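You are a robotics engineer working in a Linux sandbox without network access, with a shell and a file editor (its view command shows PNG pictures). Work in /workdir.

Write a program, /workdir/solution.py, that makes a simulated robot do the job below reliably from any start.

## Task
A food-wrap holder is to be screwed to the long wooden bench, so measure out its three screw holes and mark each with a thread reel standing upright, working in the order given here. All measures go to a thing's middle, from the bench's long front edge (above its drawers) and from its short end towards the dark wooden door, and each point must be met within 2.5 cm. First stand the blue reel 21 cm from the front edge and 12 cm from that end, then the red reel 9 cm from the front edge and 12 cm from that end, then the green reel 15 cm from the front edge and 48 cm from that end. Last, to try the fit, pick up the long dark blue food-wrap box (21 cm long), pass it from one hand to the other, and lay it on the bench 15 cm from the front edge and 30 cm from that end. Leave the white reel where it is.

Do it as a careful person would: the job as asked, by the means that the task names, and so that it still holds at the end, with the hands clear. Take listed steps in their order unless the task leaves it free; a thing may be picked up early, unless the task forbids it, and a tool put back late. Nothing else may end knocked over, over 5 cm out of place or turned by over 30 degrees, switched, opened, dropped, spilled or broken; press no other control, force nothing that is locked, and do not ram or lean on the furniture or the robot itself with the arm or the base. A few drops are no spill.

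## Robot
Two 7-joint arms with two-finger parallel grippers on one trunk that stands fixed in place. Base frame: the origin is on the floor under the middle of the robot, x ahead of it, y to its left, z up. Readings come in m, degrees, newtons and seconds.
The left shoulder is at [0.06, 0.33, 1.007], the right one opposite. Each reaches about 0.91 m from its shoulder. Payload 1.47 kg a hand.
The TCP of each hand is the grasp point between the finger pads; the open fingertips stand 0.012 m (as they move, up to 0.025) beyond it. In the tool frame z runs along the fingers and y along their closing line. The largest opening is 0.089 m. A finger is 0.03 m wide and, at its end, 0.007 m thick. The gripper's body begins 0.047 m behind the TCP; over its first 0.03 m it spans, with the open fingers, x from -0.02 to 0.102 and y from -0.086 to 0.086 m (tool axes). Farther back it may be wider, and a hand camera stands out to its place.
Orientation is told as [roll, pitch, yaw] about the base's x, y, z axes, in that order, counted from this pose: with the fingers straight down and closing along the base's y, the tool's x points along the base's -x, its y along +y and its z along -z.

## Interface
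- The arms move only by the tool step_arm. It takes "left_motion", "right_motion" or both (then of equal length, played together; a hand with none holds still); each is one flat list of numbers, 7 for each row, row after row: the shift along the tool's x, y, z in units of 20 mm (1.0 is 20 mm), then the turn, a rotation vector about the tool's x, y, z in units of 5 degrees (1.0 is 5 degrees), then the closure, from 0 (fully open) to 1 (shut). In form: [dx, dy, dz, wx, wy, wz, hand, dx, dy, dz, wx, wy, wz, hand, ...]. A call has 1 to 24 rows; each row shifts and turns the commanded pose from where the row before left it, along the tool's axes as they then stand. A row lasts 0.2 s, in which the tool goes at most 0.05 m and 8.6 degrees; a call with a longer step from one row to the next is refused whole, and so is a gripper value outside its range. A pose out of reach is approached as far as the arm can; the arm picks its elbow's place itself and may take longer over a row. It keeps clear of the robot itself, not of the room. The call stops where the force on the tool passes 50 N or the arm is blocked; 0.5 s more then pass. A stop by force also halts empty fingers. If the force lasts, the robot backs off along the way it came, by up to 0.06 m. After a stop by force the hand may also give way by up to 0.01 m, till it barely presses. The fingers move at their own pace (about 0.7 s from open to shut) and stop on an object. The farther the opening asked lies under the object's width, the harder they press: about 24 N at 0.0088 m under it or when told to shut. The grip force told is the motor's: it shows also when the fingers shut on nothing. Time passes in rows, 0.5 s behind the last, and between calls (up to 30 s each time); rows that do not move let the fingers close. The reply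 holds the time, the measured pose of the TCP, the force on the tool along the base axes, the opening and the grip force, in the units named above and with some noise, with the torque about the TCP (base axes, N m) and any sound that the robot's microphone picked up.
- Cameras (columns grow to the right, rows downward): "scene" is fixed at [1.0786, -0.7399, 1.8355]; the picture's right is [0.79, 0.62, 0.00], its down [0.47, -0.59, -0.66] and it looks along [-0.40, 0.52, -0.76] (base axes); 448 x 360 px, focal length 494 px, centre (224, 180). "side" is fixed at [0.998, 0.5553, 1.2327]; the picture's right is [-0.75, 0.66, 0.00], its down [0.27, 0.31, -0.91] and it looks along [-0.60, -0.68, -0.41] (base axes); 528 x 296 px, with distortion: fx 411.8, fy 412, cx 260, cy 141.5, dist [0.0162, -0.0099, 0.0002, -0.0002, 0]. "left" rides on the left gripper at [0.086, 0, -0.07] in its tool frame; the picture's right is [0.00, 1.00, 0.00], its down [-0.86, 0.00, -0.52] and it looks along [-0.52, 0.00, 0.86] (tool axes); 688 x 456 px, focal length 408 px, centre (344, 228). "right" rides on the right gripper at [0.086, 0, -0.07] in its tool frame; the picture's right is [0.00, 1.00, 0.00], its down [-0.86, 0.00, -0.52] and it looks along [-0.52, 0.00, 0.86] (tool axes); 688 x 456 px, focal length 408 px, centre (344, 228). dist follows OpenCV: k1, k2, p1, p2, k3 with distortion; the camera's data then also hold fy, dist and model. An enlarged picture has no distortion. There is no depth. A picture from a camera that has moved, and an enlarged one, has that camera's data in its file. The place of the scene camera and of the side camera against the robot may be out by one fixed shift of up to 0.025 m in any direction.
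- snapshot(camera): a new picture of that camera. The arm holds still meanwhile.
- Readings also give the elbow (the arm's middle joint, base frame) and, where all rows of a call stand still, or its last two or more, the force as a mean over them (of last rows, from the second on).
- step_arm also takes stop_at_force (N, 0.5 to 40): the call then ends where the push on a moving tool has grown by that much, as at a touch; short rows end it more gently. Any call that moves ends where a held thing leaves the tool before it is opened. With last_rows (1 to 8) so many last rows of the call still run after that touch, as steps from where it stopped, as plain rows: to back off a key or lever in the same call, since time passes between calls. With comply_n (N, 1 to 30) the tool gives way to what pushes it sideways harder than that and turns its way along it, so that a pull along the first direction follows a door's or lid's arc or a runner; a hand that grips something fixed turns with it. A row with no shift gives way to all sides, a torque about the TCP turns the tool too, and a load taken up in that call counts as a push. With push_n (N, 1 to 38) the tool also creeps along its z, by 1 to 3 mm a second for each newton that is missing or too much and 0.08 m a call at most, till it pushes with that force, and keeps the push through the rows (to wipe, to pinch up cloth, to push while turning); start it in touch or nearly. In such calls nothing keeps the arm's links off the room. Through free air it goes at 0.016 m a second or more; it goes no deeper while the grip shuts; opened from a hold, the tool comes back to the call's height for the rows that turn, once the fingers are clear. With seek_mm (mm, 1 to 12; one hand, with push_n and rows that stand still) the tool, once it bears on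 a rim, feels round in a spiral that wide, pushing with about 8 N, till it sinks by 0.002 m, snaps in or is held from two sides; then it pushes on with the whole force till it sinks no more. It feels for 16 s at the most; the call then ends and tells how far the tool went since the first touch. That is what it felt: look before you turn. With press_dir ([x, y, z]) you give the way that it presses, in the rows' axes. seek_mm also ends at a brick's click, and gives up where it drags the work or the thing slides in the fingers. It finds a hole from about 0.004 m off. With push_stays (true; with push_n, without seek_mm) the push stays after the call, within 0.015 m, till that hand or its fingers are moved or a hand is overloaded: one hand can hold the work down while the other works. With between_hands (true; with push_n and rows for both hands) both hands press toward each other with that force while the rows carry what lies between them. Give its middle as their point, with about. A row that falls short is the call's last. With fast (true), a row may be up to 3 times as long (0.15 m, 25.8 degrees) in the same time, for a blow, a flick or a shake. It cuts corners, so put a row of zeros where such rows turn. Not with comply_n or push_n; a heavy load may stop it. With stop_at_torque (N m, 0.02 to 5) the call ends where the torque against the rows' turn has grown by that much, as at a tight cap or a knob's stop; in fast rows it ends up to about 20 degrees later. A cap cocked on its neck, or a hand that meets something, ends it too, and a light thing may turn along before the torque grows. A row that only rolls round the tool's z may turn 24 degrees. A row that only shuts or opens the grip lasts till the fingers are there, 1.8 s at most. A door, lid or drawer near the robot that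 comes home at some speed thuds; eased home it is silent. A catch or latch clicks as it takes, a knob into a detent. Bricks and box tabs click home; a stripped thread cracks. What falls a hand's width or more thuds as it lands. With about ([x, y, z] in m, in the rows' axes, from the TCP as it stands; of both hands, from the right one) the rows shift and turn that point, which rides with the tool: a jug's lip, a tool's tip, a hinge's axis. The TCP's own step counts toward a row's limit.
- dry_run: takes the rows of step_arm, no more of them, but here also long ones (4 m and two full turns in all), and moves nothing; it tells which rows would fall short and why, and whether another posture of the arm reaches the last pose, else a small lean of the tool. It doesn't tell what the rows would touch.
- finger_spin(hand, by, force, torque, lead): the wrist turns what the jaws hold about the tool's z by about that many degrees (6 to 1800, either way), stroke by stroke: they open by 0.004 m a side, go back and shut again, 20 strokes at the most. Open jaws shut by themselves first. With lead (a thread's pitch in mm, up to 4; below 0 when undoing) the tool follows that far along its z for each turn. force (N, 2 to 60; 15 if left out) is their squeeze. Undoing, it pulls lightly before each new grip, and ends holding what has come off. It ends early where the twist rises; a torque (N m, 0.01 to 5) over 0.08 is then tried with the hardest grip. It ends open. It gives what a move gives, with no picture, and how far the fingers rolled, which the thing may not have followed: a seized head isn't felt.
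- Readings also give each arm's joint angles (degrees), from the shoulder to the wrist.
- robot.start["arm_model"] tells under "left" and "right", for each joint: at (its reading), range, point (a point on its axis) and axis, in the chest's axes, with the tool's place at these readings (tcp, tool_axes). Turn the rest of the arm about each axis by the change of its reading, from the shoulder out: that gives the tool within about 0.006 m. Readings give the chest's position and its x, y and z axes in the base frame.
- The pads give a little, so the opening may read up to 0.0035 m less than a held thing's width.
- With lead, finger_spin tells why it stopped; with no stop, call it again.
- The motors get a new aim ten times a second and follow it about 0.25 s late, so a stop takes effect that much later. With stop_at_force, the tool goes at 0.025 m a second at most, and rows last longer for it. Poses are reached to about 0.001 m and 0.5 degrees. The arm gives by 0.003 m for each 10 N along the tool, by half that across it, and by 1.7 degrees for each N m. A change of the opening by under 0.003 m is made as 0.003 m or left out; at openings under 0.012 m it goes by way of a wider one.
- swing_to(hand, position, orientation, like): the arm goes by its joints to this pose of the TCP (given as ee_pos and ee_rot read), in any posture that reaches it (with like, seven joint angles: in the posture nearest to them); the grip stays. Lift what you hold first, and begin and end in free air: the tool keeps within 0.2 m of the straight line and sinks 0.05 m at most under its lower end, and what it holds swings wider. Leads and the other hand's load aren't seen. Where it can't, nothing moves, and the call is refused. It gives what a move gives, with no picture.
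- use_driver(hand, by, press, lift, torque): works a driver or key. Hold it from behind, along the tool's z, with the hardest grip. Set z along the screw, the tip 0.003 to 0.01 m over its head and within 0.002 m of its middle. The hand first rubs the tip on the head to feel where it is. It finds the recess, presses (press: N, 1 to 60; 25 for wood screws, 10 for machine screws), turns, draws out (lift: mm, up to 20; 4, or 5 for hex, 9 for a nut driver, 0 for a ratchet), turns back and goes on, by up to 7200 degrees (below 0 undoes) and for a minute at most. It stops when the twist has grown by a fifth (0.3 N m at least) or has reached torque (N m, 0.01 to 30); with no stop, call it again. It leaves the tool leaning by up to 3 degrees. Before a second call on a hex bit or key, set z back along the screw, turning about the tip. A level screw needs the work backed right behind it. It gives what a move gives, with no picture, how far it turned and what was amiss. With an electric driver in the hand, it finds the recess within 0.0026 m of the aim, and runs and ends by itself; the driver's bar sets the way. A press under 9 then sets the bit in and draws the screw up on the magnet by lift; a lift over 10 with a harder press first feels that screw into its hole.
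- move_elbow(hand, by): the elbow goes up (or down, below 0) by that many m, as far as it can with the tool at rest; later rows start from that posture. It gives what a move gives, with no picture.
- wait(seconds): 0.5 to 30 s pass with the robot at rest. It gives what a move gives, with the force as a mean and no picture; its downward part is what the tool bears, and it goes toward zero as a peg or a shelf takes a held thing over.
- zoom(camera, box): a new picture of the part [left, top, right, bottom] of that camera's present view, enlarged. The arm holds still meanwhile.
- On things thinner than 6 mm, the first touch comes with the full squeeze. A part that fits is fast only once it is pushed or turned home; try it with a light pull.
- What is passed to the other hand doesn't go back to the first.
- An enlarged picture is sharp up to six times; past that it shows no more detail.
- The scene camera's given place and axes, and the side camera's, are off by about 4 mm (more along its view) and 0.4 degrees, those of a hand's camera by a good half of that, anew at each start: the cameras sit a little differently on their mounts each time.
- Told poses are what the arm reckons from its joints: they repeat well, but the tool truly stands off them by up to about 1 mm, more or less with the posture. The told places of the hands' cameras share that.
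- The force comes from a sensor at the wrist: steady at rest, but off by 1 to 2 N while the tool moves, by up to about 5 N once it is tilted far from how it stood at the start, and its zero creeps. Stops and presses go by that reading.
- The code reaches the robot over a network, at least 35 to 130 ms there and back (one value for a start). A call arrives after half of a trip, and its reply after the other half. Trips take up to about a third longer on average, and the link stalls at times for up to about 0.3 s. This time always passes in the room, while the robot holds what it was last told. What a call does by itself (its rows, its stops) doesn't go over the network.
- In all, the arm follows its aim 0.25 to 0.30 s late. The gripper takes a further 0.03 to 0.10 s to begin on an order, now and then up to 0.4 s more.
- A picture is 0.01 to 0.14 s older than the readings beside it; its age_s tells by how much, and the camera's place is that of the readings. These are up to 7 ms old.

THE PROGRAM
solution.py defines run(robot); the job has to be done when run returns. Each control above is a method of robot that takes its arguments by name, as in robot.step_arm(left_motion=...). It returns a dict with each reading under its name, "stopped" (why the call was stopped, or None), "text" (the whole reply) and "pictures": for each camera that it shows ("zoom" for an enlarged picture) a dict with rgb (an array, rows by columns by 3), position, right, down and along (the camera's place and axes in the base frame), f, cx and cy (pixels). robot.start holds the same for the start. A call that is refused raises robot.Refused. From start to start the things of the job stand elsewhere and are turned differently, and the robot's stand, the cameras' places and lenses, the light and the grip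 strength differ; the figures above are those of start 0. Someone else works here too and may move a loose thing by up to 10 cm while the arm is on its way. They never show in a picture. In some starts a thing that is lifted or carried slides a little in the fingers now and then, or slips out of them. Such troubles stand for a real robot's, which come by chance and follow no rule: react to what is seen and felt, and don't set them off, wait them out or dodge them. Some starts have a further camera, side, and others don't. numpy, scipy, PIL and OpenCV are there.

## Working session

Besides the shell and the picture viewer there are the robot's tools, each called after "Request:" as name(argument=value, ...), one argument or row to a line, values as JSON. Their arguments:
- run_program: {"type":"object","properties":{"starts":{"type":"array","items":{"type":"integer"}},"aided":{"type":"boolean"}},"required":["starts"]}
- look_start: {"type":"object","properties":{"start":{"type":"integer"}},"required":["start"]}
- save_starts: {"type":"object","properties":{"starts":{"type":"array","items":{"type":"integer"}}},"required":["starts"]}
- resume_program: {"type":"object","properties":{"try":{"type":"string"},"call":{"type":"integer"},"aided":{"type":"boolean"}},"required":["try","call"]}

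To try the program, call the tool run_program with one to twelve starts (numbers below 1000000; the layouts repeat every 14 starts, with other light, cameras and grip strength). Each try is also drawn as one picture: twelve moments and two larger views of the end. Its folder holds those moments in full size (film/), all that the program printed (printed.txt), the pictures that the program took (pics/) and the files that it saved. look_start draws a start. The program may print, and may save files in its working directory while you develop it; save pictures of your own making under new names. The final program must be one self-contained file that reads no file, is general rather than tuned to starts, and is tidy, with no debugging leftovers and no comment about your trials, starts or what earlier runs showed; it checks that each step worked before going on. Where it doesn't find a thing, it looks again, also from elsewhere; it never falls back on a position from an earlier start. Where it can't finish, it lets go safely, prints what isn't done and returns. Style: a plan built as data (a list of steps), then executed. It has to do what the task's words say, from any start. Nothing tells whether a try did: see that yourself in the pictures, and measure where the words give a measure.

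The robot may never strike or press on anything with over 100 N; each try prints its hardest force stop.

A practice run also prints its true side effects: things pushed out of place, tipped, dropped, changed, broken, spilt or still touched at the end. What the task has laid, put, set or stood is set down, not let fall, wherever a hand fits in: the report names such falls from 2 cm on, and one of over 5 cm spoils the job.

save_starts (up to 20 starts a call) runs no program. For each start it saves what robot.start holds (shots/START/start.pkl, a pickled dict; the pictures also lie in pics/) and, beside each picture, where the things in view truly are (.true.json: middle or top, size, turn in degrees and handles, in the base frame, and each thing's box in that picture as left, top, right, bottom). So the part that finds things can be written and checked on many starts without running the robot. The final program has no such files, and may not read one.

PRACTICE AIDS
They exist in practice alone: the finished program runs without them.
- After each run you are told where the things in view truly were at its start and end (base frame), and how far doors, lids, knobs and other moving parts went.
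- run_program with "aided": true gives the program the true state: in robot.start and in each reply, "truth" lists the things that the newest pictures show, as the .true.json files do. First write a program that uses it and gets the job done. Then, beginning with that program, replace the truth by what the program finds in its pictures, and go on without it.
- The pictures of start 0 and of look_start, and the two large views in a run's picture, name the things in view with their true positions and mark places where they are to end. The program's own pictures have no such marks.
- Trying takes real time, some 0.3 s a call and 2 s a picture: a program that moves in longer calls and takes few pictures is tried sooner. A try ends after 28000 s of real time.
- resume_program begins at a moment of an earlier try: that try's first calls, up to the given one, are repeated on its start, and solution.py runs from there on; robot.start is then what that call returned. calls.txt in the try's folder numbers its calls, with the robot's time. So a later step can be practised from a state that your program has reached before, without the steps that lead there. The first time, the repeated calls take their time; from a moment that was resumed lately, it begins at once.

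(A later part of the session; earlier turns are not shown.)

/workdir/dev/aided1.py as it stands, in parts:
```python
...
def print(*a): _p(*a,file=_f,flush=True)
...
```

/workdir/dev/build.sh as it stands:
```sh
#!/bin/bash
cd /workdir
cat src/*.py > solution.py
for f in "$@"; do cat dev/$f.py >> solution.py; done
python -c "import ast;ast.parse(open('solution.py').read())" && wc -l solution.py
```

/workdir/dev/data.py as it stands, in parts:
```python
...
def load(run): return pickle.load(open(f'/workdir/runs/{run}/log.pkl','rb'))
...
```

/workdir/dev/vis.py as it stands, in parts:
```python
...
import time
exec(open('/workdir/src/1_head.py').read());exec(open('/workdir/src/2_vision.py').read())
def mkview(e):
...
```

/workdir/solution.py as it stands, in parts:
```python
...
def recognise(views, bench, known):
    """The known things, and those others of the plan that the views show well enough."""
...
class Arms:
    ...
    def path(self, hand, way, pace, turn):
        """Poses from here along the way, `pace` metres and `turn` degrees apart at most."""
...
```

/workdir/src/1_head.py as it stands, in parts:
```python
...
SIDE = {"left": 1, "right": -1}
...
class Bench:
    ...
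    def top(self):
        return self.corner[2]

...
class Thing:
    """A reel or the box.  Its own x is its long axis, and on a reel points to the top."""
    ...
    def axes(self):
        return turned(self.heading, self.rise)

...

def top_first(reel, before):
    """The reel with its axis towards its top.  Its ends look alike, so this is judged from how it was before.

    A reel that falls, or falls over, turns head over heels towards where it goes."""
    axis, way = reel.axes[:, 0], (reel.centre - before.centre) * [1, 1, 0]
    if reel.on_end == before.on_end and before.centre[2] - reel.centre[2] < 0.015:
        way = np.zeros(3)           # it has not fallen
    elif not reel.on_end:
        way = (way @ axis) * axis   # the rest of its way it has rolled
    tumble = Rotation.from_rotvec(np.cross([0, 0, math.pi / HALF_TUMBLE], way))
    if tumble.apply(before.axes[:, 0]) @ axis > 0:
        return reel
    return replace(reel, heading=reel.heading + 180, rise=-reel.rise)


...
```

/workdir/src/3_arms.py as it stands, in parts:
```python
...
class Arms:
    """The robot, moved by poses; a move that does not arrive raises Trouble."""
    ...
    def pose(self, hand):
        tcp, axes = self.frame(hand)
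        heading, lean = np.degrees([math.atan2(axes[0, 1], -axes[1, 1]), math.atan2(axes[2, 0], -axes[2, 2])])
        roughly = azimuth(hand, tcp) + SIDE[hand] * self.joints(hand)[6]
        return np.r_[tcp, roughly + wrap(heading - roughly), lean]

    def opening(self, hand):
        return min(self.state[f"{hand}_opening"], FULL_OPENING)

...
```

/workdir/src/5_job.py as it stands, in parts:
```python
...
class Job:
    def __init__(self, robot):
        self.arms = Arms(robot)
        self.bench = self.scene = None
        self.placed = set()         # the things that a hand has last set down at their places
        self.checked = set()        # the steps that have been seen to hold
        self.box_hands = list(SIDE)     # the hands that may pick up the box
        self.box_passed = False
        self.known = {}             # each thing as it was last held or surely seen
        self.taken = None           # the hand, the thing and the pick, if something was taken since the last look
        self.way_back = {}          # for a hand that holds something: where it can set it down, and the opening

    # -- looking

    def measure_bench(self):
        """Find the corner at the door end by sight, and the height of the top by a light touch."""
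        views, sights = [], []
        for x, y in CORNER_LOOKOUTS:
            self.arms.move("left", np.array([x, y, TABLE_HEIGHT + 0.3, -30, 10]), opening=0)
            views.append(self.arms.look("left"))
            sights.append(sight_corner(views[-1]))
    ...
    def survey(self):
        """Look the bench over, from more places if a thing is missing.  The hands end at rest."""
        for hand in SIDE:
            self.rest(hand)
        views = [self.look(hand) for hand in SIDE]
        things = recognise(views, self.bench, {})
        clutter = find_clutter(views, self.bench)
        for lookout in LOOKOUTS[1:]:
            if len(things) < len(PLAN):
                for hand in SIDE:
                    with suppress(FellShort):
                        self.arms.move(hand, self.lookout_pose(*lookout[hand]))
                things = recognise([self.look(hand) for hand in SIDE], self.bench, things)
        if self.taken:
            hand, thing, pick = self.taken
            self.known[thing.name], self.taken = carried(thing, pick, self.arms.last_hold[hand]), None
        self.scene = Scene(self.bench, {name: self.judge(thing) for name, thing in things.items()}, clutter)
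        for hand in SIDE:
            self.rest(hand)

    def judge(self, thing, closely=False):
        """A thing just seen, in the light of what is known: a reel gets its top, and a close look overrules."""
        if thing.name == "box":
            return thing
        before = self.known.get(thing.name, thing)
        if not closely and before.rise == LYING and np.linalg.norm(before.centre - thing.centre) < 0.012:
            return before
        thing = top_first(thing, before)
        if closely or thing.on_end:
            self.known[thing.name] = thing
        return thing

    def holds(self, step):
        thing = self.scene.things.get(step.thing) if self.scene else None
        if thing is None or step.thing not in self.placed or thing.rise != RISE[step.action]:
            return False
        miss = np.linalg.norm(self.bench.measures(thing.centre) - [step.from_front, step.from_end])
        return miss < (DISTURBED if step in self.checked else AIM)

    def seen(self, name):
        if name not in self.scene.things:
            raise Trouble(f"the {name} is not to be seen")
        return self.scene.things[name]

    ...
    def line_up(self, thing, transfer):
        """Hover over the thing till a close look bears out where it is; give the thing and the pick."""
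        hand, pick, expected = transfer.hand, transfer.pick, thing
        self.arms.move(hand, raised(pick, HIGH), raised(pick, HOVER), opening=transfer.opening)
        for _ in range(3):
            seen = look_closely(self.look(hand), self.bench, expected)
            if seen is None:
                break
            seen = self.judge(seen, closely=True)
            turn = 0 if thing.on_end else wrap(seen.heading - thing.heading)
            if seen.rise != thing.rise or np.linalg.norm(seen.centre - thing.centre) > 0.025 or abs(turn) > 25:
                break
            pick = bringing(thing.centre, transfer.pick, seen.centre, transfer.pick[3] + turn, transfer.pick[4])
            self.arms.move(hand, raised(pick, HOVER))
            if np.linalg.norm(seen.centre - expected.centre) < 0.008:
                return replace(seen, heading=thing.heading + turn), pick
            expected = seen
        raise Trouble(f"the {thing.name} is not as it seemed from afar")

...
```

```bash
cd /workdir; python - <<'E'
def sub(f,a,b):
    s=open(f).read();assert s.count(a)==1,(f,a,s.count(a));open(f,'w').write(s.replace(a,b))
def cut(f,a,b,new):
    s=open(f).read();i=s.index(a);j=s.index(b,i);open(f,'w').write(s[:i]+new+s[j:])
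h='src/1_head.py';j='src/5_job.py'
sub(h,"def top_first(",'''def has_fallen(reel, before):
    return reel.on_end != before.on_end or before.centre[2] - reel.centre[2] > 0.015


def top_first(''')
cut(h,"    axis, way = reel.axes","    tumble = ",'''    axis, way = reel.axes[:, 0], (reel.centre - before.centre) * [1, 1, 0] * has_fallen(reel, before)
    if not reel.on_end:
        way = (way @ axis) * axis       # the rest of its way it has rolled
''')
cut(j,"        self.placed = set()","    # -- looking",'''        self.placed = set()             # the things that a hand has last set down at their places
        self.checked = set()            # the steps that have been seen to hold
        self.box_hands = list(SIDE)     # the hands that may pick up the box
        self.box_passed = False
        self.known = {}                 # each thing as it was last held or surely seen
        self.correction = {}            # a thing that a close look has just shown otherwise than the survey
        self.taken = None               # hand, thing and pick, if something was taken since the last survey
        self.way_back = {}              # for a hand that holds something: where to set it down, and the opening

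''')
sub(j,"        things = recognise(views, self.bench, {})\n","        things, self.correction = recognise(views, self.bench, self.correction), {}\n")
sub(j,"{name: self.judge(thing) for","{name: self.with_top(thing) for")
cut(j,"    def judge(","    def holds(",'''    def with_top(self, thing, closely=False):
        """The thing just seen; if a reel, with its axis to its top.  A fallen one is only sure from close by."""
        if thing.name == "box":
            return thing
        before = self.known.get(thing.name, thing)
        reel = top_first(thing, before)
        if closely or reel.on_end and not has_fallen(reel, before):
            self.known[reel.name] = reel
        return reel

''')
sub(j,"seen = self.judge(seen, closely=True)","seen = self.with_top(seen, closely=True)")
sub(j,"or abs(turn) > 25:\n                break\n","or abs(turn) > 25:\n                self.correction = {seen.name: seen}\n                break\n")
E
dev/build.sh; awk 'length>120 {print FILENAME": "FNR": "length}' solution.py; python - <<'E'
import sys;sys.path.insert(0,'/workdir')
from solution import *
up=Thing('r',np.array([0,0,.88]),0,90)
for d,h,r in ((.04,0,0),(.04,180,0),(-.04,0,0),(.12,0,0),(.005,0,90),(.07,0,90)):
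    t=top_first(Thing('r',np.array([d,0,.818]),h,r),up);print(d,h,r,'->',t.heading%360,t.rise)
print(top_first(Thing('r',np.array([.07,0,.82]),0,90),Thing('r',np.array([0,0,.82]),0,90)).rise)
E
```

```text
1129 solution.py
0.04 0 0 -> 0 0
0.04 180 0 -> 0 0
-0.04 0 0 -> 180 0
0.12 0 0 -> 180 0
0.005 0 90 -> 0 90
0.07 0 90 -> 180 -90
90
```

Request:
run_program(
  starts=[20,21,22,23,24,25,26,27,28,29],
)

```text
start 20: the program ran to its end; ended at 193 s after 89 calls; force stops 0; side effects: none; picture: runs/016_start20/film.png
truly, at the start (base frame, m): blue thread reel middle [0.702, -0.013, 0.82], turned -67.0 degrees; front edge strip top [0.597, -0.58, 0.8], turned -90.0 degrees; red thread reel middle [0.607, -0.011, 0.82], turned -121.0 degrees; green thread reel middle [0.651, 0.072, 0.82], turned -109.0 degrees; food wrap box middle [0.677, -0.199, 0.825], turned 180.0 degrees
truly, at the end (base frame, m): blue thread reel middle [0.684, 0.251, 0.82], turned -82.0 degrees; front edge strip top [0.597, -0.58, 0.8], turned -90.0 degrees; red thread reel middle [0.561, 0.251, 0.82], turned -105.0 degrees; green thread reel middle [0.624, -0.111, 0.82], turned -79.0 degrees; food wrap box middle [0.623, 0.073, 0.825], turned -90.0 degrees
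truly, parts that move: spoon drawer slides from 0 (shut) to 320 (open) mm: 0 at the start, 0 to 0 on the way, 0 at the end; egg steamer start key slides from 0 (shut) to 3 (open) mm: -0 at the start, -0 to -0 on the way, -0 at the end; chopstick drawer slides from 0 (shut) to 320 (open) mm: 0 at the start, 0 to 0 on the way, 0 at the end
Done: stand the blue reel, 21 cm from the front edge and 12 cm from the end.
Done: stand the red reel, 9 cm from the front edge and 12 cm from the end.
Done: stand the green reel, 15 cm from the front edge and 48 cm from the end.
Done: pass and lay the box, 15 cm from the front edge and 30 cm from the end.

start 21: the program ran to its end; ended at 438 s after 224 calls; force stops 0; side effects: reel tipped; picture: runs/016_start21/film.png
truly, at the start (base frame, m): blue thread reel middle [0.666, -0.012, 0.82], turned 110.0 degrees; front edge strip top [0.597, -0.58, 0.8], turned -90.0 degrees; red thread reel middle [0.606, -0.008, 0.82], turned 52.0 degrees; green thread reel middle [0.647, 0.06, 0.82], turned 154.0 degrees; food wrap box middle [0.682, -0.197, 0.825], turned 180.0 degrees; white thread reel middle [0.76, 0.03, 0.82], turned 180.0 degrees
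truly, at the end (base frame, m): blue thread reel middle [0.681, 0.246, 0.82], turned 125.0 degrees; front edge strip top [0.597, -0.58, 0.8], turned -90.0 degrees; red thread reel middle [0.561, 0.244, 0.82], turned -37.0 degrees; green thread reel middle [0.629, -0.116, 0.82], turned -162.0 degrees; food wrap box middle [0.628, 0.061, 0.825], turned -89.0 degrees
truly, parts that move: spoon drawer slides from 0 (shut) to 320 (open) mm: 0 at the start, 0 to 0 on the way, 0 at the end; egg steamer start key slides from 0 (shut) to 3 (open) mm: -0 at the start, -0 to -0 on the way, -0 at the end; chopstick drawer slides from 0 (shut) to 320 (open) mm: 0 at the start, 0 to 0 on the way, 0 at the end
Trouble: stopped in row 12 (left hand): the held thing left the tool.
Trouble: stopped in row 14 (right hand): the held thing left the tool.
Trouble: the red reel is not as it seemed from afar.
Trouble: stopped in row 15 (left hand): the held thing left the tool.
Trouble: the box is not as it seemed from afar.
Trouble: something is under what the left hand holds.
Done: stand the blue reel, 21 cm from the front edge and 12 cm from the end.
Done: stand the red reel, 9 cm from the front edge and 12 cm from the end.
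Done: stand the green reel, 15 cm from the front edge and 48 cm from the end.
Done: pass and lay the box, 15 cm from the front edge and 30 cm from the end.

start 22: the program ran to its end; ended at 191 s after 90 calls; force stops 0; side effects: none; picture: runs/016_start22/film.png
truly, at the start (base frame, m): blue thread reel middle [0.664, 0.01, 0.82], turned 140.0 degrees; red thread reel middle [0.556, -0.02, 0.82], turned -129.0 degrees; green thread reel middle [0.596, 0.092, 0.82], turned 57.0 degrees; food wrap box middle [0.596, -0.375, 0.825], turned 180.0 degrees
truly, at the end (base frame, m): blue thread reel middle [0.683, 0.252, 0.82], turned 169.0 degrees; front edge strip top [0.597, -0.58, 0.8], turned -90.0 degrees; red thread reel middle [0.563, 0.251, 0.82], turned -115.0 degrees; green thread reel middle [0.618, -0.109, 0.82], turned 27.0 degrees; food wrap box middle [0.62, 0.068, 0.825], turned -90.0 degrees
truly, parts that move: spoon drawer slides from 0 (shut) to 320 (open) mm: 0 at the start, 0 to 0 on the way, 0 at the end; egg steamer start key slides from 0 (shut) to 3 (open) mm: -0 at the start, -0 to -0 on the way, -0 at the end; chopstick drawer slides from 0 (shut) to 320 (open) mm: 0 at the start, 0 to 0 on the way, 0 at the end; fish bread maker start key slides from 0 (shut) to 3 (open) mm: -0 at the start, -0 to -0 on the way, -0 at the end
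Done: stand the blue reel, 21 cm from the front edge and 12 cm from the end.
Done: stand the red reel, 9 cm from the front edge and 12 cm from the end.
Done: stand the green reel, 15 cm from the front edge and 48 cm from the end.
Done: pass and lay the box, 15 cm from the front edge and 30 cm from the end.

start 23: the program ran to its end; ended at 237 s after 109 calls; force stops 0; side effects: none; picture: runs/016_start23/film.png
truly, at the start (base frame, m): blue thread reel middle [0.651, -0.032, 0.82], turned -68.0 degrees; front edge strip top [0.597, -0.58, 0.8], turned -90.0 degrees; red thread reel middle [0.551, 0.006, 0.82], turned 140.0 degrees; green thread reel middle [0.592, 0.097, 0.82], turned 94.0 degrees; food wrap box middle [0.559, -0.327, 0.825], turned 180.0 degrees; white thread reel middle [0.76, 0.03, 0.82], turned 180.0 degrees
truly, at the end (base frame, m): blue thread reel middle [0.682, 0.248, 0.82], turned -46.0 degrees; front edge strip top [0.597, -0.58, 0.8], turned -90.0 degrees; red thread reel middle [0.563, 0.249, 0.82], turned 155.0 degrees; green thread reel middle [0.624, -0.111, 0.82], turned 99.0 degrees; food wrap box middle [0.624, 0.07, 0.825], turned -90.0 degrees
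truly, parts that move: spoon drawer slides from 0 (shut) to 320 (open) mm: 0 at the start, 0 to 0 on the way, 0 at the end; egg steamer start key slides from 0 (shut) to 3 (open) mm: -0 at the start, -0 to -0 on the way, -0 at the end; chopstick drawer slides from 0 (shut) to 320 (open) mm: 0 at the start, 0 to 0 on the way, 0 at the end
Trouble: stopped in row 11 (right hand): the held thing left the tool.
Trouble: stopped in row 16 (right hand): the held thing left the tool.
Done: stand the blue reel, 21 cm from the front edge and 12 cm from the end.
Done: stand the red reel, 9 cm from the front edge and 12 cm from the end.
Done: stand the green reel, 15 cm from the front edge and 48 cm from the end.
Done: pass and lay the box, 15 cm from the front edge and 30 cm from the end.

start 24: the program ran to its end; ended at 200 s after 86 calls; force stops 0; side effects: none; picture: runs/016_start24/film.png
truly, at the start (base frame, m): blue thread reel middle [0.708, 0.007, 0.82], turned 1.0 degrees; red thread reel middle [0.62, -0.01, 0.82], turned 180.0 degrees; green thread reel middle [0.642, 0.058, 0.82], turned 91.0 degrees; food wrap box middle [0.733, -0.265, 0.825], turned 180.0 degrees
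truly, at the end (base frame, m): blue thread reel middle [0.734, 0.246, 0.82], turned 30.0 degrees; front edge strip top [0.647, -0.58, 0.8], turned -90.0 degrees; red thread reel middle [0.613, 0.247, 0.82], turned -134.0 degrees; green thread reel middle [0.674, -0.114, 0.82], turned 78.0 degrees; food wrap box middle [0.674, 0.067, 0.825], turned -90.0 degrees
truly, parts that move: spoon drawer slides from 0 (shut) to 320 (open) mm: 0 at the start, 0 to 0 on the way, 0 at the end; egg steamer start key slides from 0 (shut) to 3 (open) mm: -0 at the start, -0 to -0 on the way, -0 at the end; chopstick drawer slides from 0 (shut) to 320 (open) mm: 0 at the start, 0 to 0 on the way, 0 at the end; fish bread maker lid turns from 0 (shut) to 100 (open) degrees: -0 at the start, -0 to -0 on the way, -0 at the end
Done: stand the blue reel, 21 cm from the front edge and 12 cm from the end.
Done: stand the red reel, 9 cm from the front edge and 12 cm from the end.
Done: stand the green reel, 15 cm from the front edge and 48 cm from the end.
Done: pass and lay the box, 15 cm from the front edge and 30 cm from the end.

start 25: the program ran to its end; ended at 330 s after 155 calls; force stops 0; side effects: none; picture: runs/016_start25/film.png
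truly, at the start (base frame, m): blue thread reel middle [0.689, 0.0, 0.82], turned 85.0 degrees; front edge strip top [0.597, -0.58, 0.8], turned -90.0 degrees; red thread reel middle [0.597, 0.007, 0.82], turned -172.0 degrees; green thread reel middle [0.618, 0.076, 0.82], turned -89.0 degrees; food wrap box middle [0.648, -0.168, 0.825], turned 180.0 degrees; white thread reel middle [0.76, 0.03, 0.82], turned 180.0 degrees
truly, at the end (base frame, m): blue thread reel middle [0.681, 0.243, 0.82], turned 80.0 degrees; front edge strip top [0.597, -0.58, 0.8], turned -90.0 degrees; red thread reel middle [0.561, 0.243, 0.82], turned -128.0 degrees; green thread reel middle [0.626, -0.115, 0.82], turned -101.0 degrees; food wrap box middle [0.62, 0.059, 0.825], turned -90.0 degrees
truly, parts that move: spoon drawer slides from 0 (shut) to 320 (open) mm: 0 at the start, 0 to 0 on the way, 0 at the end; egg steamer start key slides from 0 (shut) to 3 (open) mm: -0 at the start, -0 to -0 on the way, -0 at the end; chopstick drawer slides from 0 (shut) to 320 (open) mm: 0 at the start, 0 to 0 on the way, 0 at the end
Trouble: stopped in row 7 (left hand): the held thing left the tool.
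Trouble: stopped in row 23 (left hand): the held thing left the tool.
Trouble: stopped in row 4 (right hand): the force on the tool changed by as much as was asked.
Trouble: stopped in row 4 (right hand): the force on the tool changed by as much as was asked.
Trouble: stopped in row 4 (right hand): the force on the tool changed by as much as was asked.
Trouble: stopped in row 4 (right hand): the force on the tool changed by as much as was asked.
Done: stand the blue reel, 21 cm from the front edge and 12 cm from the end.
Done: stand the red reel, 9 cm from the front edge and 12 cm from the end.
Done: stand the green reel, 15 cm from the front edge and 48 cm from the end.
Done: pass and lay the box, 15 cm from the front edge and 30 cm from the end.

start 26: the program ran to its end; ended at 190 s after 86 calls; force stops 0; side effects: none; picture: runs/016_start26/film.png
truly, at the start (base frame, m): blue thread reel middle [0.663, 0.012, 0.82], turned -150.0 degrees; front edge strip top [0.597, -0.58, 0.8], turned -90.0 degrees; red thread reel middle [0.57, -0.01, 0.82], turned 180.0 degrees; green thread reel middle [0.63, 0.11, 0.82], turned 180.0 degrees; food wrap box middle [0.597, -0.342, 0.825], turned 180.0 degrees
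truly, at the end (base frame, m): blue thread reel middle [0.683, 0.246, 0.82], turned -134.0 degrees; front edge strip top [0.597, -0.58, 0.8], turned -90.0 degrees; red thread reel middle [0.562, 0.246, 0.82], turned -167.0 degrees; green thread reel middle [0.621, -0.113, 0.82], turned 151.0 degrees; food wrap box middle [0.62, 0.064, 0.825], turned -90.0 degrees
truly, parts that move: spoon drawer slides from 0 (shut) to 320 (open) mm: 0 at the start, 0 to 0 on the way, 0 at the end; egg steamer start key slides from 0 (shut) to 3 (open) mm: -0 at the start, -0 to -0 on the way, -0 at the end; chopstick drawer slides from 0 (shut) to 320 (open) mm: 0 at the start, 0 to 0 on the way, 0 at the end
Done: stand the blue reel, 21 cm from the front edge and 12 cm from the end.
Done: stand the red reel, 9 cm from the front edge and 12 cm from the end.
Done: stand the green reel, 15 cm from the front edge and 48 cm from the end.
Done: pass and lay the box, 15 cm from the front edge and 30 cm from the end.

start 27: the program ran to its end; ended at 197 s after 90 calls; force stops 0; side effects: none; picture: runs/016_start27/film.png
truly, at the start (base frame, m): blue thread reel middle [0.675, 0.006, 0.82], turned -176.0 degrees; red thread reel middle [0.587, 0.034, 0.82], turned 18.0 degrees; green thread reel middle [0.644, 0.12, 0.82], turned 8.0 degrees; food wrap box middle [0.556, -0.309, 0.825], turned 180.0 degrees; white thread reel middle [0.76, 0.08, 0.82], turned 180.0 degrees
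truly, at the end (base frame, m): blue thread reel middle [0.681, 0.3, 0.82], turned -147.0 degrees; front edge strip top [0.597, -0.53, 0.8], turned -90.0 degrees; red thread reel middle [0.559, 0.298, 0.82], turned 48.0 degrees; green thread reel middle [0.621, -0.063, 0.82], turned -22.0 degrees; food wrap box middle [0.62, 0.119, 0.825], turned -90.0 degrees
truly, parts that move: spoon drawer slides from 0 (shut) to 320 (open) mm: 0 at the start, 0 to 0 on the way, 0 at the end; egg steamer start key slides from 0 (shut) to 3 (open) mm: -0 at the start, -0 to -0 on the way, -0 at the end; chopstick drawer slides from 0 (shut) to 320 (open) mm: 0 at the start, 0 to 0 on the way, 0 at the end; fish bread maker lid turns from 0 (shut) to 100 (open) degrees: -0 at the start, -0 to -0 on the way, -0 at the end
Done: stand the blue reel, 21 cm from the front edge and 12 cm from the end.
Done: stand the red reel, 9 cm from the front edge and 12 cm from the end.
Done: stand the green reel, 15 cm from the front edge and 48 cm from the end.
Done: pass and lay the box, 15 cm from the front edge and 30 cm from the end.

start 28: the program ran to its end; ended at 188 s after 86 calls; force stops 0; side effects: none; picture: runs/016_start28/film.png
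truly, at the start (base frame, m): blue thread reel middle [0.696, 0.006, 0.82], turned 62.0 degrees; red thread reel middle [0.602, -0.027, 0.82], turned 172.0 degrees; green thread reel middle [0.644, 0.091, 0.82], turned -150.0 degrees; food wrap box middle [0.631, -0.448, 0.825], turned 180.0 degrees
truly, at the end (base frame, m): blue thread reel middle [0.682, 0.25, 0.82], turned 66.0 degrees; front edge strip top [0.597, -0.58, 0.8], turned -90.0 degrees; red thread reel middle [0.564, 0.25, 0.82], turned -172.0 degrees; green thread reel middle [0.623, -0.11, 0.82], turned 178.0 degrees; food wrap box middle [0.621, 0.073, 0.825], turned -90.0 degrees
truly, parts that move: spoon drawer slides from 0 (shut) to 320 (open) mm: 0 at the start, 0 to 0 on the way, 0 at the end; egg steamer start key slides from 0 (shut) to 3 (open) mm: -0 at the start, -0 to -0 on the way, -0 at the end; chopstick drawer slides from 0 (shut) to 320 (open) mm: 0 at the start, 0 to 0 on the way, 0 at the end; coffee mix drawer slides from 0 (shut) to 320 (open) mm: 0 at the start, 0 to 0 on the way, 0 at the end
Done: stand the blue reel, 21 cm from the front edge and 12 cm from the end.
Done: stand the red reel, 9 cm from the front edge and 12 cm from the end.
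Done: stand the green reel, 15 cm from the front edge and 48 cm from the end.
Done: pass and lay the box, 15 cm from the front edge and 30 cm from the end.

start 29: the program ran to its end; ended at 200 s after 90 calls; force stops 0; side effects: none; picture: runs/016_start29/film.png
truly, at the start (base frame, m): blue thread reel middle [0.655, 0.023, 0.82], turned 71.0 degrees; red thread reel middle [0.555, 0.036, 0.82], turned 2.0 degrees; green thread reel middle [0.624, 0.099, 0.82], turned 62.0 degrees; food wrap box middle [0.572, -0.303, 0.825], turned 180.0 degrees; red bean cup middle [0.83, 0.3, 0.83], turned 180.0 degrees; white thread reel middle [0.76, 0.08, 0.82], turned 180.0 degrees
truly, at the end (base frame, m): blue thread reel middle [0.682, 0.299, 0.82], turned 103.0 degrees; front edge strip top [0.597, -0.53, 0.8], turned -90.0 degrees; red thread reel middle [0.562, 0.299, 0.82], turned 31.0 degrees; green thread reel middle [0.622, -0.063, 0.82], turned 32.0 degrees; food wrap box middle [0.621, 0.119, 0.825], turned -90.0 degrees
truly, parts that move: spoon drawer slides from 0 (shut) to 320 (open) mm: 0 at the start, 0 to 0 on the way, 0 at the end; egg steamer start key slides from 0 (shut) to 3 (open) mm: -0 at the start, -0 to -0 on the way, -0 at the end; chopstick drawer slides from 0 (shut) to 320 (open) mm: 0 at the start, 0 to 0 on the way, 0 at the end; fish bread maker lid turns from 0 (shut) to 100 (open) degrees: -0 at the start, -0 to -0 on the way, -0 at the end
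Done: stand the blue reel, 21 cm from the front edge and 12 cm from the end.
Done: stand the red reel, 9 cm from the front edge and 12 cm from the end.
Done: stand the green reel, 15 cm from the front edge and 48 cm from the end.
Done: pass and lay the box, 15 cm from the front edge and 30 cm from the end.
```

View /workdir/runs/016_start21/film.png

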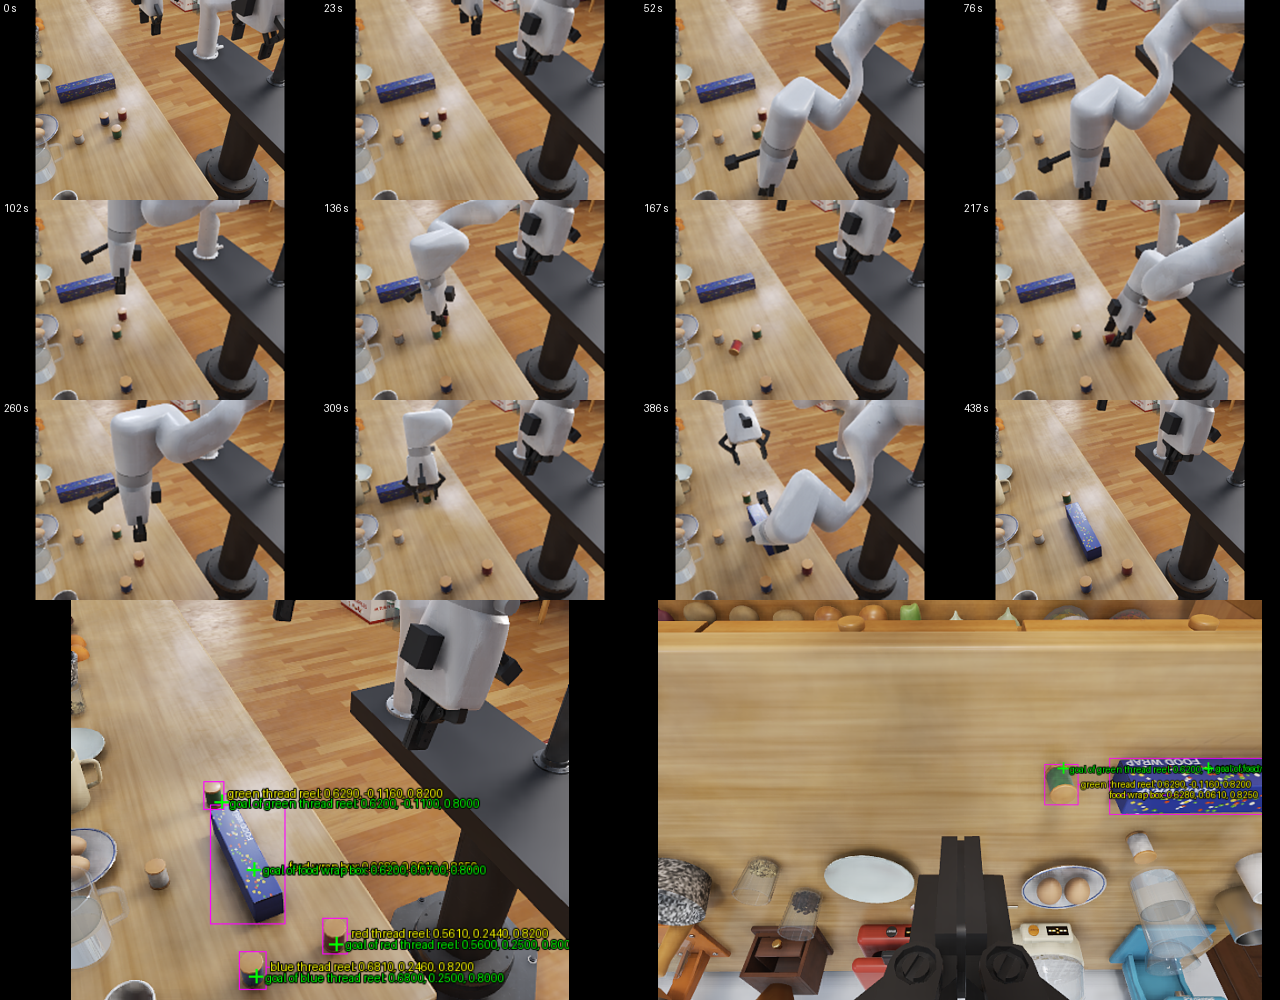

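```bash
cd /workdir; cp solution.py dev/final_v1.py; dev/build.sh debug
```

```text
1178 solution.py
```

Request:
run_program(
  starts=[21,25],
  aided=true,
)

```text
start 21: the program ran to its end; ended at 346 s after 170 calls; force stops 0; side effects: none; picture: runs/017_start21/film.png
truly, at the start (base frame, m): blue thread reel middle [0.666, -0.012, 0.82], turned 110.0 degrees; front edge strip top [0.597, -0.58, 0.8], turned -90.0 degrees; red thread reel middle [0.606, -0.008, 0.82], turned 52.0 degrees; green thread reel middle [0.647, 0.06, 0.82], turned 154.0 degrees; food wrap box middle [0.682, -0.197, 0.825], turned 180.0 degrees; white thread reel middle [0.76, 0.03, 0.82], turned 180.0 degrees
truly, at the end (base frame, m): blue thread reel middle [0.682, 0.244, 0.82], turned 126.0 degrees; front edge strip top [0.597, -0.58, 0.8], turned -90.0 degrees; red thread reel middle [0.562, 0.244, 0.82], turned 52.0 degrees; green thread reel middle [0.625, -0.117, 0.82], turned 128.0 degrees; food wrap box middle [0.627, 0.065, 0.825], turned -90.0 degrees
truly, parts that move: spoon drawer slides from 0 (shut) to 320 (open) mm: 0 at the start, 0 to 0 on the way, 0 at the end; egg steamer start key slides from 0 (shut) to 3 (open) mm: -0 at the start, -0 to -0 on the way, -0 at the end; chopstick drawer slides from 0 (shut) to 320 (open) mm: 0 at the start, 0 to 0 on the way, 0 at the end
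Trouble: stopped in row 5 (left hand): the held thing left the tool.
Trouble: stopped in row 14 (right hand): the held thing left the tool.
Done: stand the blue reel, 21 cm from the front edge and 12 cm from the end.
Done: stand the red reel, 9 cm from the front edge and 12 cm from the end.
Done: stand the green reel, 15 cm from the front edge and 48 cm from the end.
Done: pass and lay the box, 15 cm from the front edge and 30 cm from the end.

start 25: the program ran to its end; ended at 318 s after 134 calls; force stops 0; side effects: none; picture: runs/017_start25/film.png
truly, at the start (base frame, m): blue thread reel middle [0.689, 0.0, 0.82], turned 85.0 degrees; front edge strip top [0.597, -0.58, 0.8], turned -90.0 degrees; red thread reel middle [0.597, 0.007, 0.82], turned -172.0 degrees; green thread reel middle [0.618, 0.076, 0.82], turned -89.0 degrees; food wrap box middle [0.648, -0.168, 0.825], turned 180.0 degrees; white thread reel middle [0.76, 0.03, 0.82], turned 180.0 degrees
truly, at the end (base frame, m): blue thread reel middle [0.681, 0.243, 0.82], turned 97.0 degrees; front edge strip top [0.597, -0.58, 0.8], turned -90.0 degrees; red thread reel middle [0.563, 0.244, 0.82], turned 52.0 degrees; green thread reel middle [0.622, -0.112, 0.82], turned 91.0 degrees; food wrap box middle [0.62, 0.058, 0.825], turned -91.0 degrees
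truly, parts that move: spoon drawer slides from 0 (shut) to 320 (open) mm: 0 at the start, 0 to 0 on the way, 0 at the end; egg steamer start key slides from 0 (shut) to 3 (open) mm: -0 at the start, -0 to -0 on the way, -0 at the end; chopstick drawer slides from 0 (shut) to 320 (open) mm: 0 at the start, 0 to 0 on the way, 0 at the end
Trouble: the left hand is empty.
Trouble: stopped in row 18 (left hand): the held thing left the tool.
Done: stand the blue reel, 21 cm from the front edge and 12 cm from the end.
Done: stand the red reel, 9 cm from the front edge and 12 cm from the end.
Done: stand the green reel, 15 cm from the front edge and 48 cm from the end.
Done: pass and lay the box, 15 cm from the front edge and 30 cm from the end.
```

```bash
cd /workdir; python - <<'E'
import json,glob
for run in ('016_start25','016_start21'):
    L=[l.split() for l in open(f'runs/{run}/calls.txt')]
    print(run,' '.join(f"{l[0]}:{float(l[1]):.0f}{ {'step_arm':'','snapshot':'P','dry_run':'d','swing_to':'S'}[l[3]]}" for l in L if l[0].isdigit() and int(l[0])>(70 if '25' in run else 50)))
    print([ (f.split('/')[-1][:-5],[round(x,2) for x in json.load(open(f))['position']]) for f in sorted(glob.glob(f'runs/{run}/pics/*.json')) if json.load(open(f))['position'][2]<1.1])
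E
```

```text
016_start25 71:151 72:154 73:156 74:161 75:163 76:167 77:168 78:170 79:171 80:174 81:174P 82:174P 83:177d 84:182 85:184 86:184P 87:185 88:188 89:190 90:196 91:197 92:197P 93:197P 94:199d 95:205 96:206 97:206P 98:208 99:211 100:213 101:218 102:219 103:219P 104:220P 105:221d 106:227 107:228 108:229P 109:230 110:233 111:235 112:240 113:241 114:242P 115:242P 116:244d 117:249 118:251 119:251P 120:252 121:255 122:258 123:263 124:264 125:264P 126:264P 127:266d 128:272 129:274 130:274P 131:275 132:278 133:280 134:281 135:287 136:292 137:294 138:294P 139:298 140:301 141:303 142:304 143:306 144:307 145:308 146:310 147:314 148:315 149:317 150:318 151:322 152:325 153:330S 154:330P 155:330P
[('019_left', [0.74, -0.03, 0.99]), ('034_left', [0.75, -0.01, 0.99]), ('036_left', [0.75, -0.02, 0.99]), ('056_left', [0.64, -0.06, 0.96]), ('076_left', [0.64, 0.07, 1.0]), ('089_right', [0.7, 0.03, 0.96]), ('109_right', [0.61, -0.17, 1.01]), ('122_right', [0.61, -0.17, 1.0]), ('134_right', [0.61, -0.17, 1.0]), ('147_right', [0.61, -0.17, 1.01]), ('159_right', [0.61, -0.17, 1.01])]
016_start21 51:104 52:104P 53:105 54:109 55:110 56:113 57:114 58:120 59:120P 60:120P 61:122d 62:128 63:130 64:130P 65:131 66:134 67:136 68:139 69:141 70:146 71:146P 72:147P 73:149d 74:149d 75:150d 76:150d 77:150d 78:150d 79:151d 80:151d 81:151d 82:152d 83:152d 84:152d 85:152d 86:153d 87:153d 88:153d 89:154d 90:154d 91:154d 92:160 93:160P 94:162 95:167 96:167P 97:167P 98:169d 99:175 100:180 101:180P 102:181 103:181P 104:182 105:186 106:187 107:193 108:198 109:202 110:203 111:207 112:207P 113:207P 114:210d 115:210d 116:210d 117:212 118:213P 119:214 120:217 121:218 122:224 123:230 124:235 125:238 126:240 127:241 128:242 129:244 130:249 131:252S 132:252P 133:252P 134:254d 135:260 136:261 137:261P 138:262 139:262P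 140:263 141:266 142:268 143:272 144:276 145:277 146:278 147:280 148:285 149:285P 150:285P 151:288d 152:293 153:293P 154:294 155:298 156:299 157:304 158:308 159:309 160:311 161:312 162:316 163:316P 164:316P 165:318d 166:324 167:326 168:326P 169:327 170:327P 171:329 172:334 173:336 174:336P 175:336P 176:338d 177:343 178:345 179:345P 180:346 181:350 182:352 183:353 184:357 185:359 186:361 187:365 188:366P 189:370 190:373 191:375 192:376 193:378 194:379 195:381 196:383 197:384 198:386 199:388 200:390 201:391 202:392 203:394 204:397 205:398 206:400 207:408S 208:408P 209:408P 210:410d 211:414 212:415P 213:416 214:419 215:421 216:422 217:425 218:430 219:431 220:432 221:434 222:437 223:438P 224:438P
[('019_left', [0.71, -0.04, 0.99]), ('021_left', [0.72, -0.05, 0.99]), ('042_left', [0.75, 0.22, 0.98]), ('044_left', [0.76, 0.22, 0.98]), ('063_left', [0.67, -0.03, 0.97]), ('065_left', [0.68, -0.03, 0.98]), ('080_right', [0.68, -0.04, 0.96]), ('112_left', [0.75, 0.06, 1.0]), ('122_left', [0.64, 0.14, 0.94]), ('124_left', [0.63, 0.15, 0.94]), ('141_left', [0.44, 0.14, 0.92]), ('164_left', [0.7, 0.16, 0.96]), ('166_left', [0.71, 0.16, 0.96]), ('182_right', [0.69, 0.09, 0.99]), ('199_right', [0.64, -0.2, 1.0]), ('201_right', [0.64, -0.21, 1.01]), ('211_right', [0.55, -0.22, 1.01]), ('247_left', [0.59, 0.11, 1.01])]
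```

```bash
cd /workdir; cat > dev/probe_state.py <<'E'


def run(robot):
    A=Arms(robot);s=robot.start
    np.set_printoptions(precision=3,suppress=True)
    for h in SIDE: print(h,A.pose(h),A.opening(h),s[h+'_finger_force'],s[h+'_contact_force'],s[h+'_wrist_torque'],s[h+'_joint angles'])
    print(s.get('stopped'))
    T={}
    for c in('scene','left','right'):
        for t in robot.snapshot(camera=c).get('truth') or []:
            if 'reel' in t['name'] or 'wrap' in t['name']: T[t['name']]=(t['centre'],t['yaw'],t['tilt'],t['size'] if 'wrap' in t['name'] else '')
    print(T)
E
dev/build.sh probe_state
```

```text
1141 solution.py
```

Request:
resume_program(
  try="016_start25",
  call=88,
  aided=true,
)

```text
start 25: the program ran to its end; ended at 188 s after 3 calls; force stops 0; side effects: none; picture: runs/018_start25/film.png
truly, at the start (base frame, m): blue thread reel middle [0.689, 0.0, 0.82], turned 85.0 degrees; front edge strip top [0.597, -0.58, 0.8], turned -90.0 degrees; red thread reel middle [0.597, 0.007, 0.82], turned -172.0 degrees; green thread reel middle [0.618, 0.076, 0.82], turned -89.0 degrees; food wrap box middle [0.648, -0.168, 0.825], turned 180.0 degrees; white thread reel middle [0.76, 0.03, 0.82], turned 180.0 degrees
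truly, at the end (base frame, m): blue thread reel middle [0.681, 0.243, 0.82], turned 80.0 degrees; front edge strip top [0.597, -0.58, 0.8], turned -90.0 degrees; red thread reel middle [0.561, 0.243, 0.82], turned -128.0 degrees; green thread reel middle [0.621, -0.12, 0.82], turned -100.0 degrees; food wrap box middle [0.648, -0.168, 0.825], turned 180.0 degrees; white thread reel middle [0.76, 0.03, 0.82], turned 180.0 degrees; batter jug middle [0.856, -0.23, 0.85], turned 180.0 degrees; chopstick drawer middle [0.674, -0.368, 0.663], slid to 0.0 (shut 0.0, open 0.32); spoon drawer middle [0.675, 0.057, 0.663], slid to 0.0 (shut 0.0, open 0.32); egg middle [0.88, -0.084, 0.824], turned 34.0 degrees; egg dish middle [0.88, -0.06, 0.811], turned 180.0 degrees; egg middle [0.88, -0.036, 0.824], turned 34.0 degrees; snack plate middle [0.86, -0.39, 0.809], turned 180.0 degrees; small water jug middle [0.866, 0.1, 0.86], turned 180.0 degrees; batter spoon middle [0.975, -0.23, 0.803], turned -90.0 degrees
truly, parts that move: spoon drawer slides from 0 (shut) to 320 (open) mm: 0 at the start, 0 to 0 on the way, 0 at the end; egg steamer start key slides from 0 (shut) to 3 (open) mm: -0 at the start, -0 to -0 on the way, -0 at the end; chopstick drawer slides from 0 (shut) to 320 (open) mm: 0 at the start, 0 to 0 on the way, 0 at the end
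left [   0.422    0.194    1.09  -180.248  -15.   ] 0.0 22.7 [0.4, -0.2, -0.6] [0.02, 0.05, 0.02] [77.5, -39.8, -37.4, 126.2, -34.4, 77.6, -130.7]
right [ 0.589 -0.167  0.849  0.072 39.8  ] 0.0711 0.1 [-1.3, 0.0, 0.2] [0.0, -0.12, 0.0] [27.9, 15.9, -15.8, 126.4, -96.7, 4.9, 109.0]
stopped in row 4 (right hand): the force on the tool changed by as much as was asked; the commanded pose now lies on the row's line, as far along as the tool got
{'blue thread reel': ([0.681, 0.243, 0.82], 80.0, 0, ''), 'red thread reel': ([0.561, 0.243, 0.82], -128.0, 0, ''), 'green thread reel': ([0.621, -0.12, 0.82], -100.0, 0, ''), 'food wrap box': ([0.648, -0.168, 0.825], 180.0, 0, [0.21, 0.045, 0.05]), 'white thread reel': ([0.76, 0.03, 0.82], 180.0, 0, '')}
```

Request:
resume_program(
  try="016_start21",
  call=199,
  aided=true,
)

```text
start 21: the program ran to its end; ended at 388 s after 3 calls; force stops 0; side effects: reel tipped; wrap box is still touched; picture: runs/019_start21/film.png
truly, at the start (base frame, m): blue thread reel middle [0.666, -0.012, 0.82], turned 110.0 degrees; front edge strip top [0.597, -0.58, 0.8], turned -90.0 degrees; red thread reel middle [0.606, -0.008, 0.82], turned 52.0 degrees; green thread reel middle [0.647, 0.06, 0.82], turned 154.0 degrees; food wrap box middle [0.682, -0.197, 0.825], turned 180.0 degrees; white thread reel middle [0.76, 0.03, 0.82], turned 180.0 degrees
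truly, at the end (base frame, m): blue thread reel middle [0.681, 0.246, 0.82], turned 125.0 degrees; front edge strip top [0.597, -0.58, 0.8], turned -90.0 degrees; red thread reel middle [0.561, 0.244, 0.82], turned -37.0 degrees; green thread reel middle [0.629, -0.116, 0.82], turned -162.0 degrees; food wrap box middle [0.599, 0.071, 0.858], turned -90.0 degrees; white thread reel middle [0.76, 0.03, 0.82], turned 180.0 degrees; spoon drawer middle [0.675, 0.057, 0.663], slid to 0.0 (shut 0.0, open 0.32); red bean cup middle [0.83, 0.25, 0.83], turned 180.0 degrees; small water jug middle [0.866, 0.1, 0.86], turned 180.0 degrees; egg middle [0.88, -0.036, 0.824], turned 34.0 degrees; egg middle [0.88, -0.084, 0.824], turned 34.0 degrees; batter jug middle [0.856, -0.23, 0.85], turned 180.0 degrees; egg dish middle [0.88, -0.06, 0.811], turned 180.0 degrees; steel ice beaker middle [0.94, 0.28, 0.84], turned 180.0 degrees; snack plate middle [0.86, -0.39, 0.809], turned 180.0 degrees
truly, parts that move: spoon drawer slides from 0 (shut) to 320 (open) mm: 0 at the start, 0 to 0 on the way, 0 at the end; chopstick drawer slides from 0 (shut) to 320 (open) mm: 0 at the start, 0 to 0 on the way, 0 at the end
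left [  0.599   0.123   0.885 -90.273  39.6  ] 0.0439 22.5 [-0.9, -0.4, -1.6] [0.13, -0.07, 0.07] [42.8, 29.1, -40.8, 105.6, 66.1, 67.8, -120.6]
right [ 0.599 -0.088  1.    90.094 40.2  ] 0.0772 0.0 [-1.0, 0.6, 1.1] [-0.17, -0.13, -0.09] [-161.3, -63.6, 132.5, 30.8, -98.2, -95.6, 90.0]
None
{'blue thread reel': ([0.681, 0.246, 0.82], 125.0, 0, ''), 'red thread reel': ([0.561, 0.244, 0.82], -37.0, 180, ''), 'green thread reel': ([0.629, -0.116, 0.82], -162.0, 0, ''), 'food wrap box': ([0.599, 0.071, 0.858], -90.0, 12, [0.21, 0.045, 0.05]), 'white thread reel': ([0.76, 0.03, 0.82], 180.0, 0, '')}
```

```bash
cd /workdir; ls runs/019_start21/pics; python - <<'E'
import cv2,glob,numpy as np
fs=sorted(glob.glob('runs/019_start21/pics/*.png'))[-3:]
cv2.imwrite('dev/a.png',np.hstack([cv2.resize(i:=cv2.imread(f),(int(i.shape[1]*340/i.shape[0]),340)) for f in fs]))
E
```

```text
235_scene.json
235_scene.png
236_left.json
236_left.png
237_right.json
237_right.png
```

View /workdir/dev/a.png

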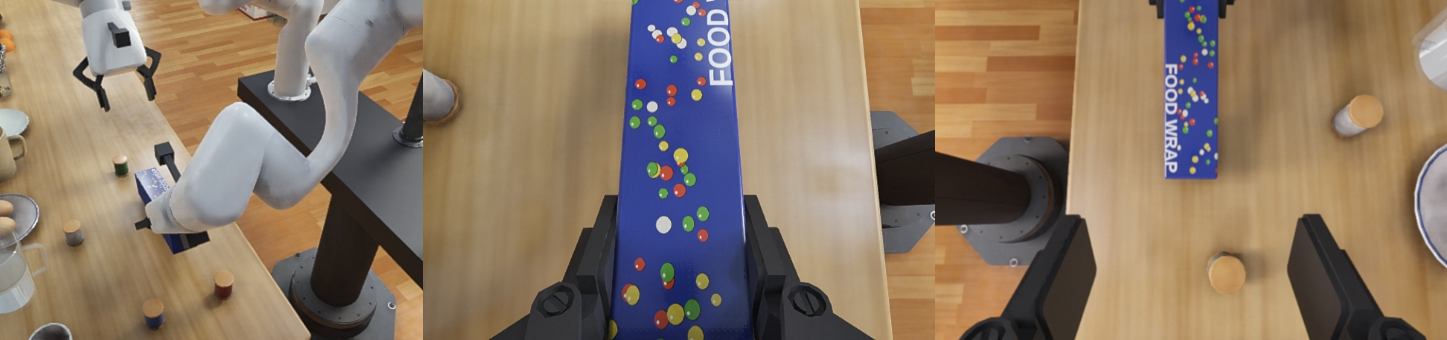

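Request:
resume_program(
  try="016_start21",
  call=68,
  aided=true,
)

```text
start 21: the program ran to its end; ended at 140 s after 3 calls; force stops 0; side effects: reel tipped; picture: runs/020_start21/film.png
truly, at the start (base frame, m): blue thread reel middle [0.666, -0.012, 0.82], turned 110.0 degrees; front edge strip top [0.597, -0.58, 0.8], turned -90.0 degrees; red thread reel middle [0.606, -0.008, 0.82], turned 52.0 degrees; green thread reel middle [0.647, 0.06, 0.82], turned 154.0 degrees; food wrap box middle [0.682, -0.197, 0.825], turned 180.0 degrees; white thread reel middle [0.76, 0.03, 0.82], turned 180.0 degrees
truly, at the end (base frame, m): blue thread reel middle [0.681, 0.246, 0.82], turned 125.0 degrees; red thread reel middle [0.722, 0.087, 0.815], turned -35.0 degrees; green thread reel middle [0.647, 0.06, 0.82], turned 154.0 degrees; food wrap box middle [0.682, -0.197, 0.825], turned 180.0 degrees; white thread reel middle [0.76, 0.03, 0.82], turned 180.0 degrees; spoon drawer middle [0.675, 0.057, 0.663], slid to 0.0 (shut 0.0, open 0.32); egg middle [0.88, -0.036, 0.824], turned 34.0 degrees; egg dish middle [0.88, -0.06, 0.811], turned 180.0 degrees; egg middle [0.88, -0.084, 0.824], turned 34.0 degrees; small water jug middle [0.866, 0.1, 0.86], turned 180.0 degrees; batter jug middle [0.856, -0.23, 0.85], turned 180.0 degrees; red bean cup middle [0.83, 0.25, 0.83], turned 180.0 degrees; chopstick drawer middle [0.674, -0.368, 0.663], slid to 0.0 (shut 0.0, open 0.32); egg steamer start key middle [1.04, -0.088, 0.823], slid to -0.0 (shut 0.0, open 0.003); batter spoon middle [0.975, -0.23, 0.803], turned -90.0 degrees; steel ice beaker middle [0.94, 0.28, 0.84], turned 180.0 degrees
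truly, parts that move: spoon drawer slides from 0 (shut) to 320 (open) mm: 0 at the start, 0 to 0 on the way, 0 at the end; chopstick drawer slides from 0 (shut) to 320 (open) mm: 0 at the start, 0 to 0 on the way, 0 at the end; egg steamer start key slides from 0 (shut) to 3 (open) mm: -0 at the start, -0 to -0 on the way, -0 at the end
left [   0.427    0.192    1.089 -179.674  -14.9  ] 0.0 17.8 [0.1, -0.5, -0.1] [0.07, -0.01, 0.04] [83.7, -41.6, -41.1, 125.0, -37.7, 79.8, -127.4]
right [ 0.626 -0.013  0.89   8.291 -4.9  ] 0.0256 0.1 [-0.4, 0.0, 0.4] [0.01, -0.06, 0.01] [49.5, 50.3, -37.6, 62.7, 29.7, 80.3, 7.0]
stopped in row 14 (right hand): the held thing left the tool; the commanded pose is now the measured one
{'blue thread reel': ([0.681, 0.246, 0.82], 125.0, 0, ''), 'red thread reel': ([0.722, 0.087, 0.815], -35.0, 90, ''), 'green thread reel': ([0.647, 0.06, 0.82], 154.0, 0, ''), 'food wrap box': ([0.682, -0.197, 0.825], 180.0, 0, [0.21, 0.045, 0.05]), 'white thread reel': ([0.76, 0.03, 0.82], 180.0, 0, '')}
```

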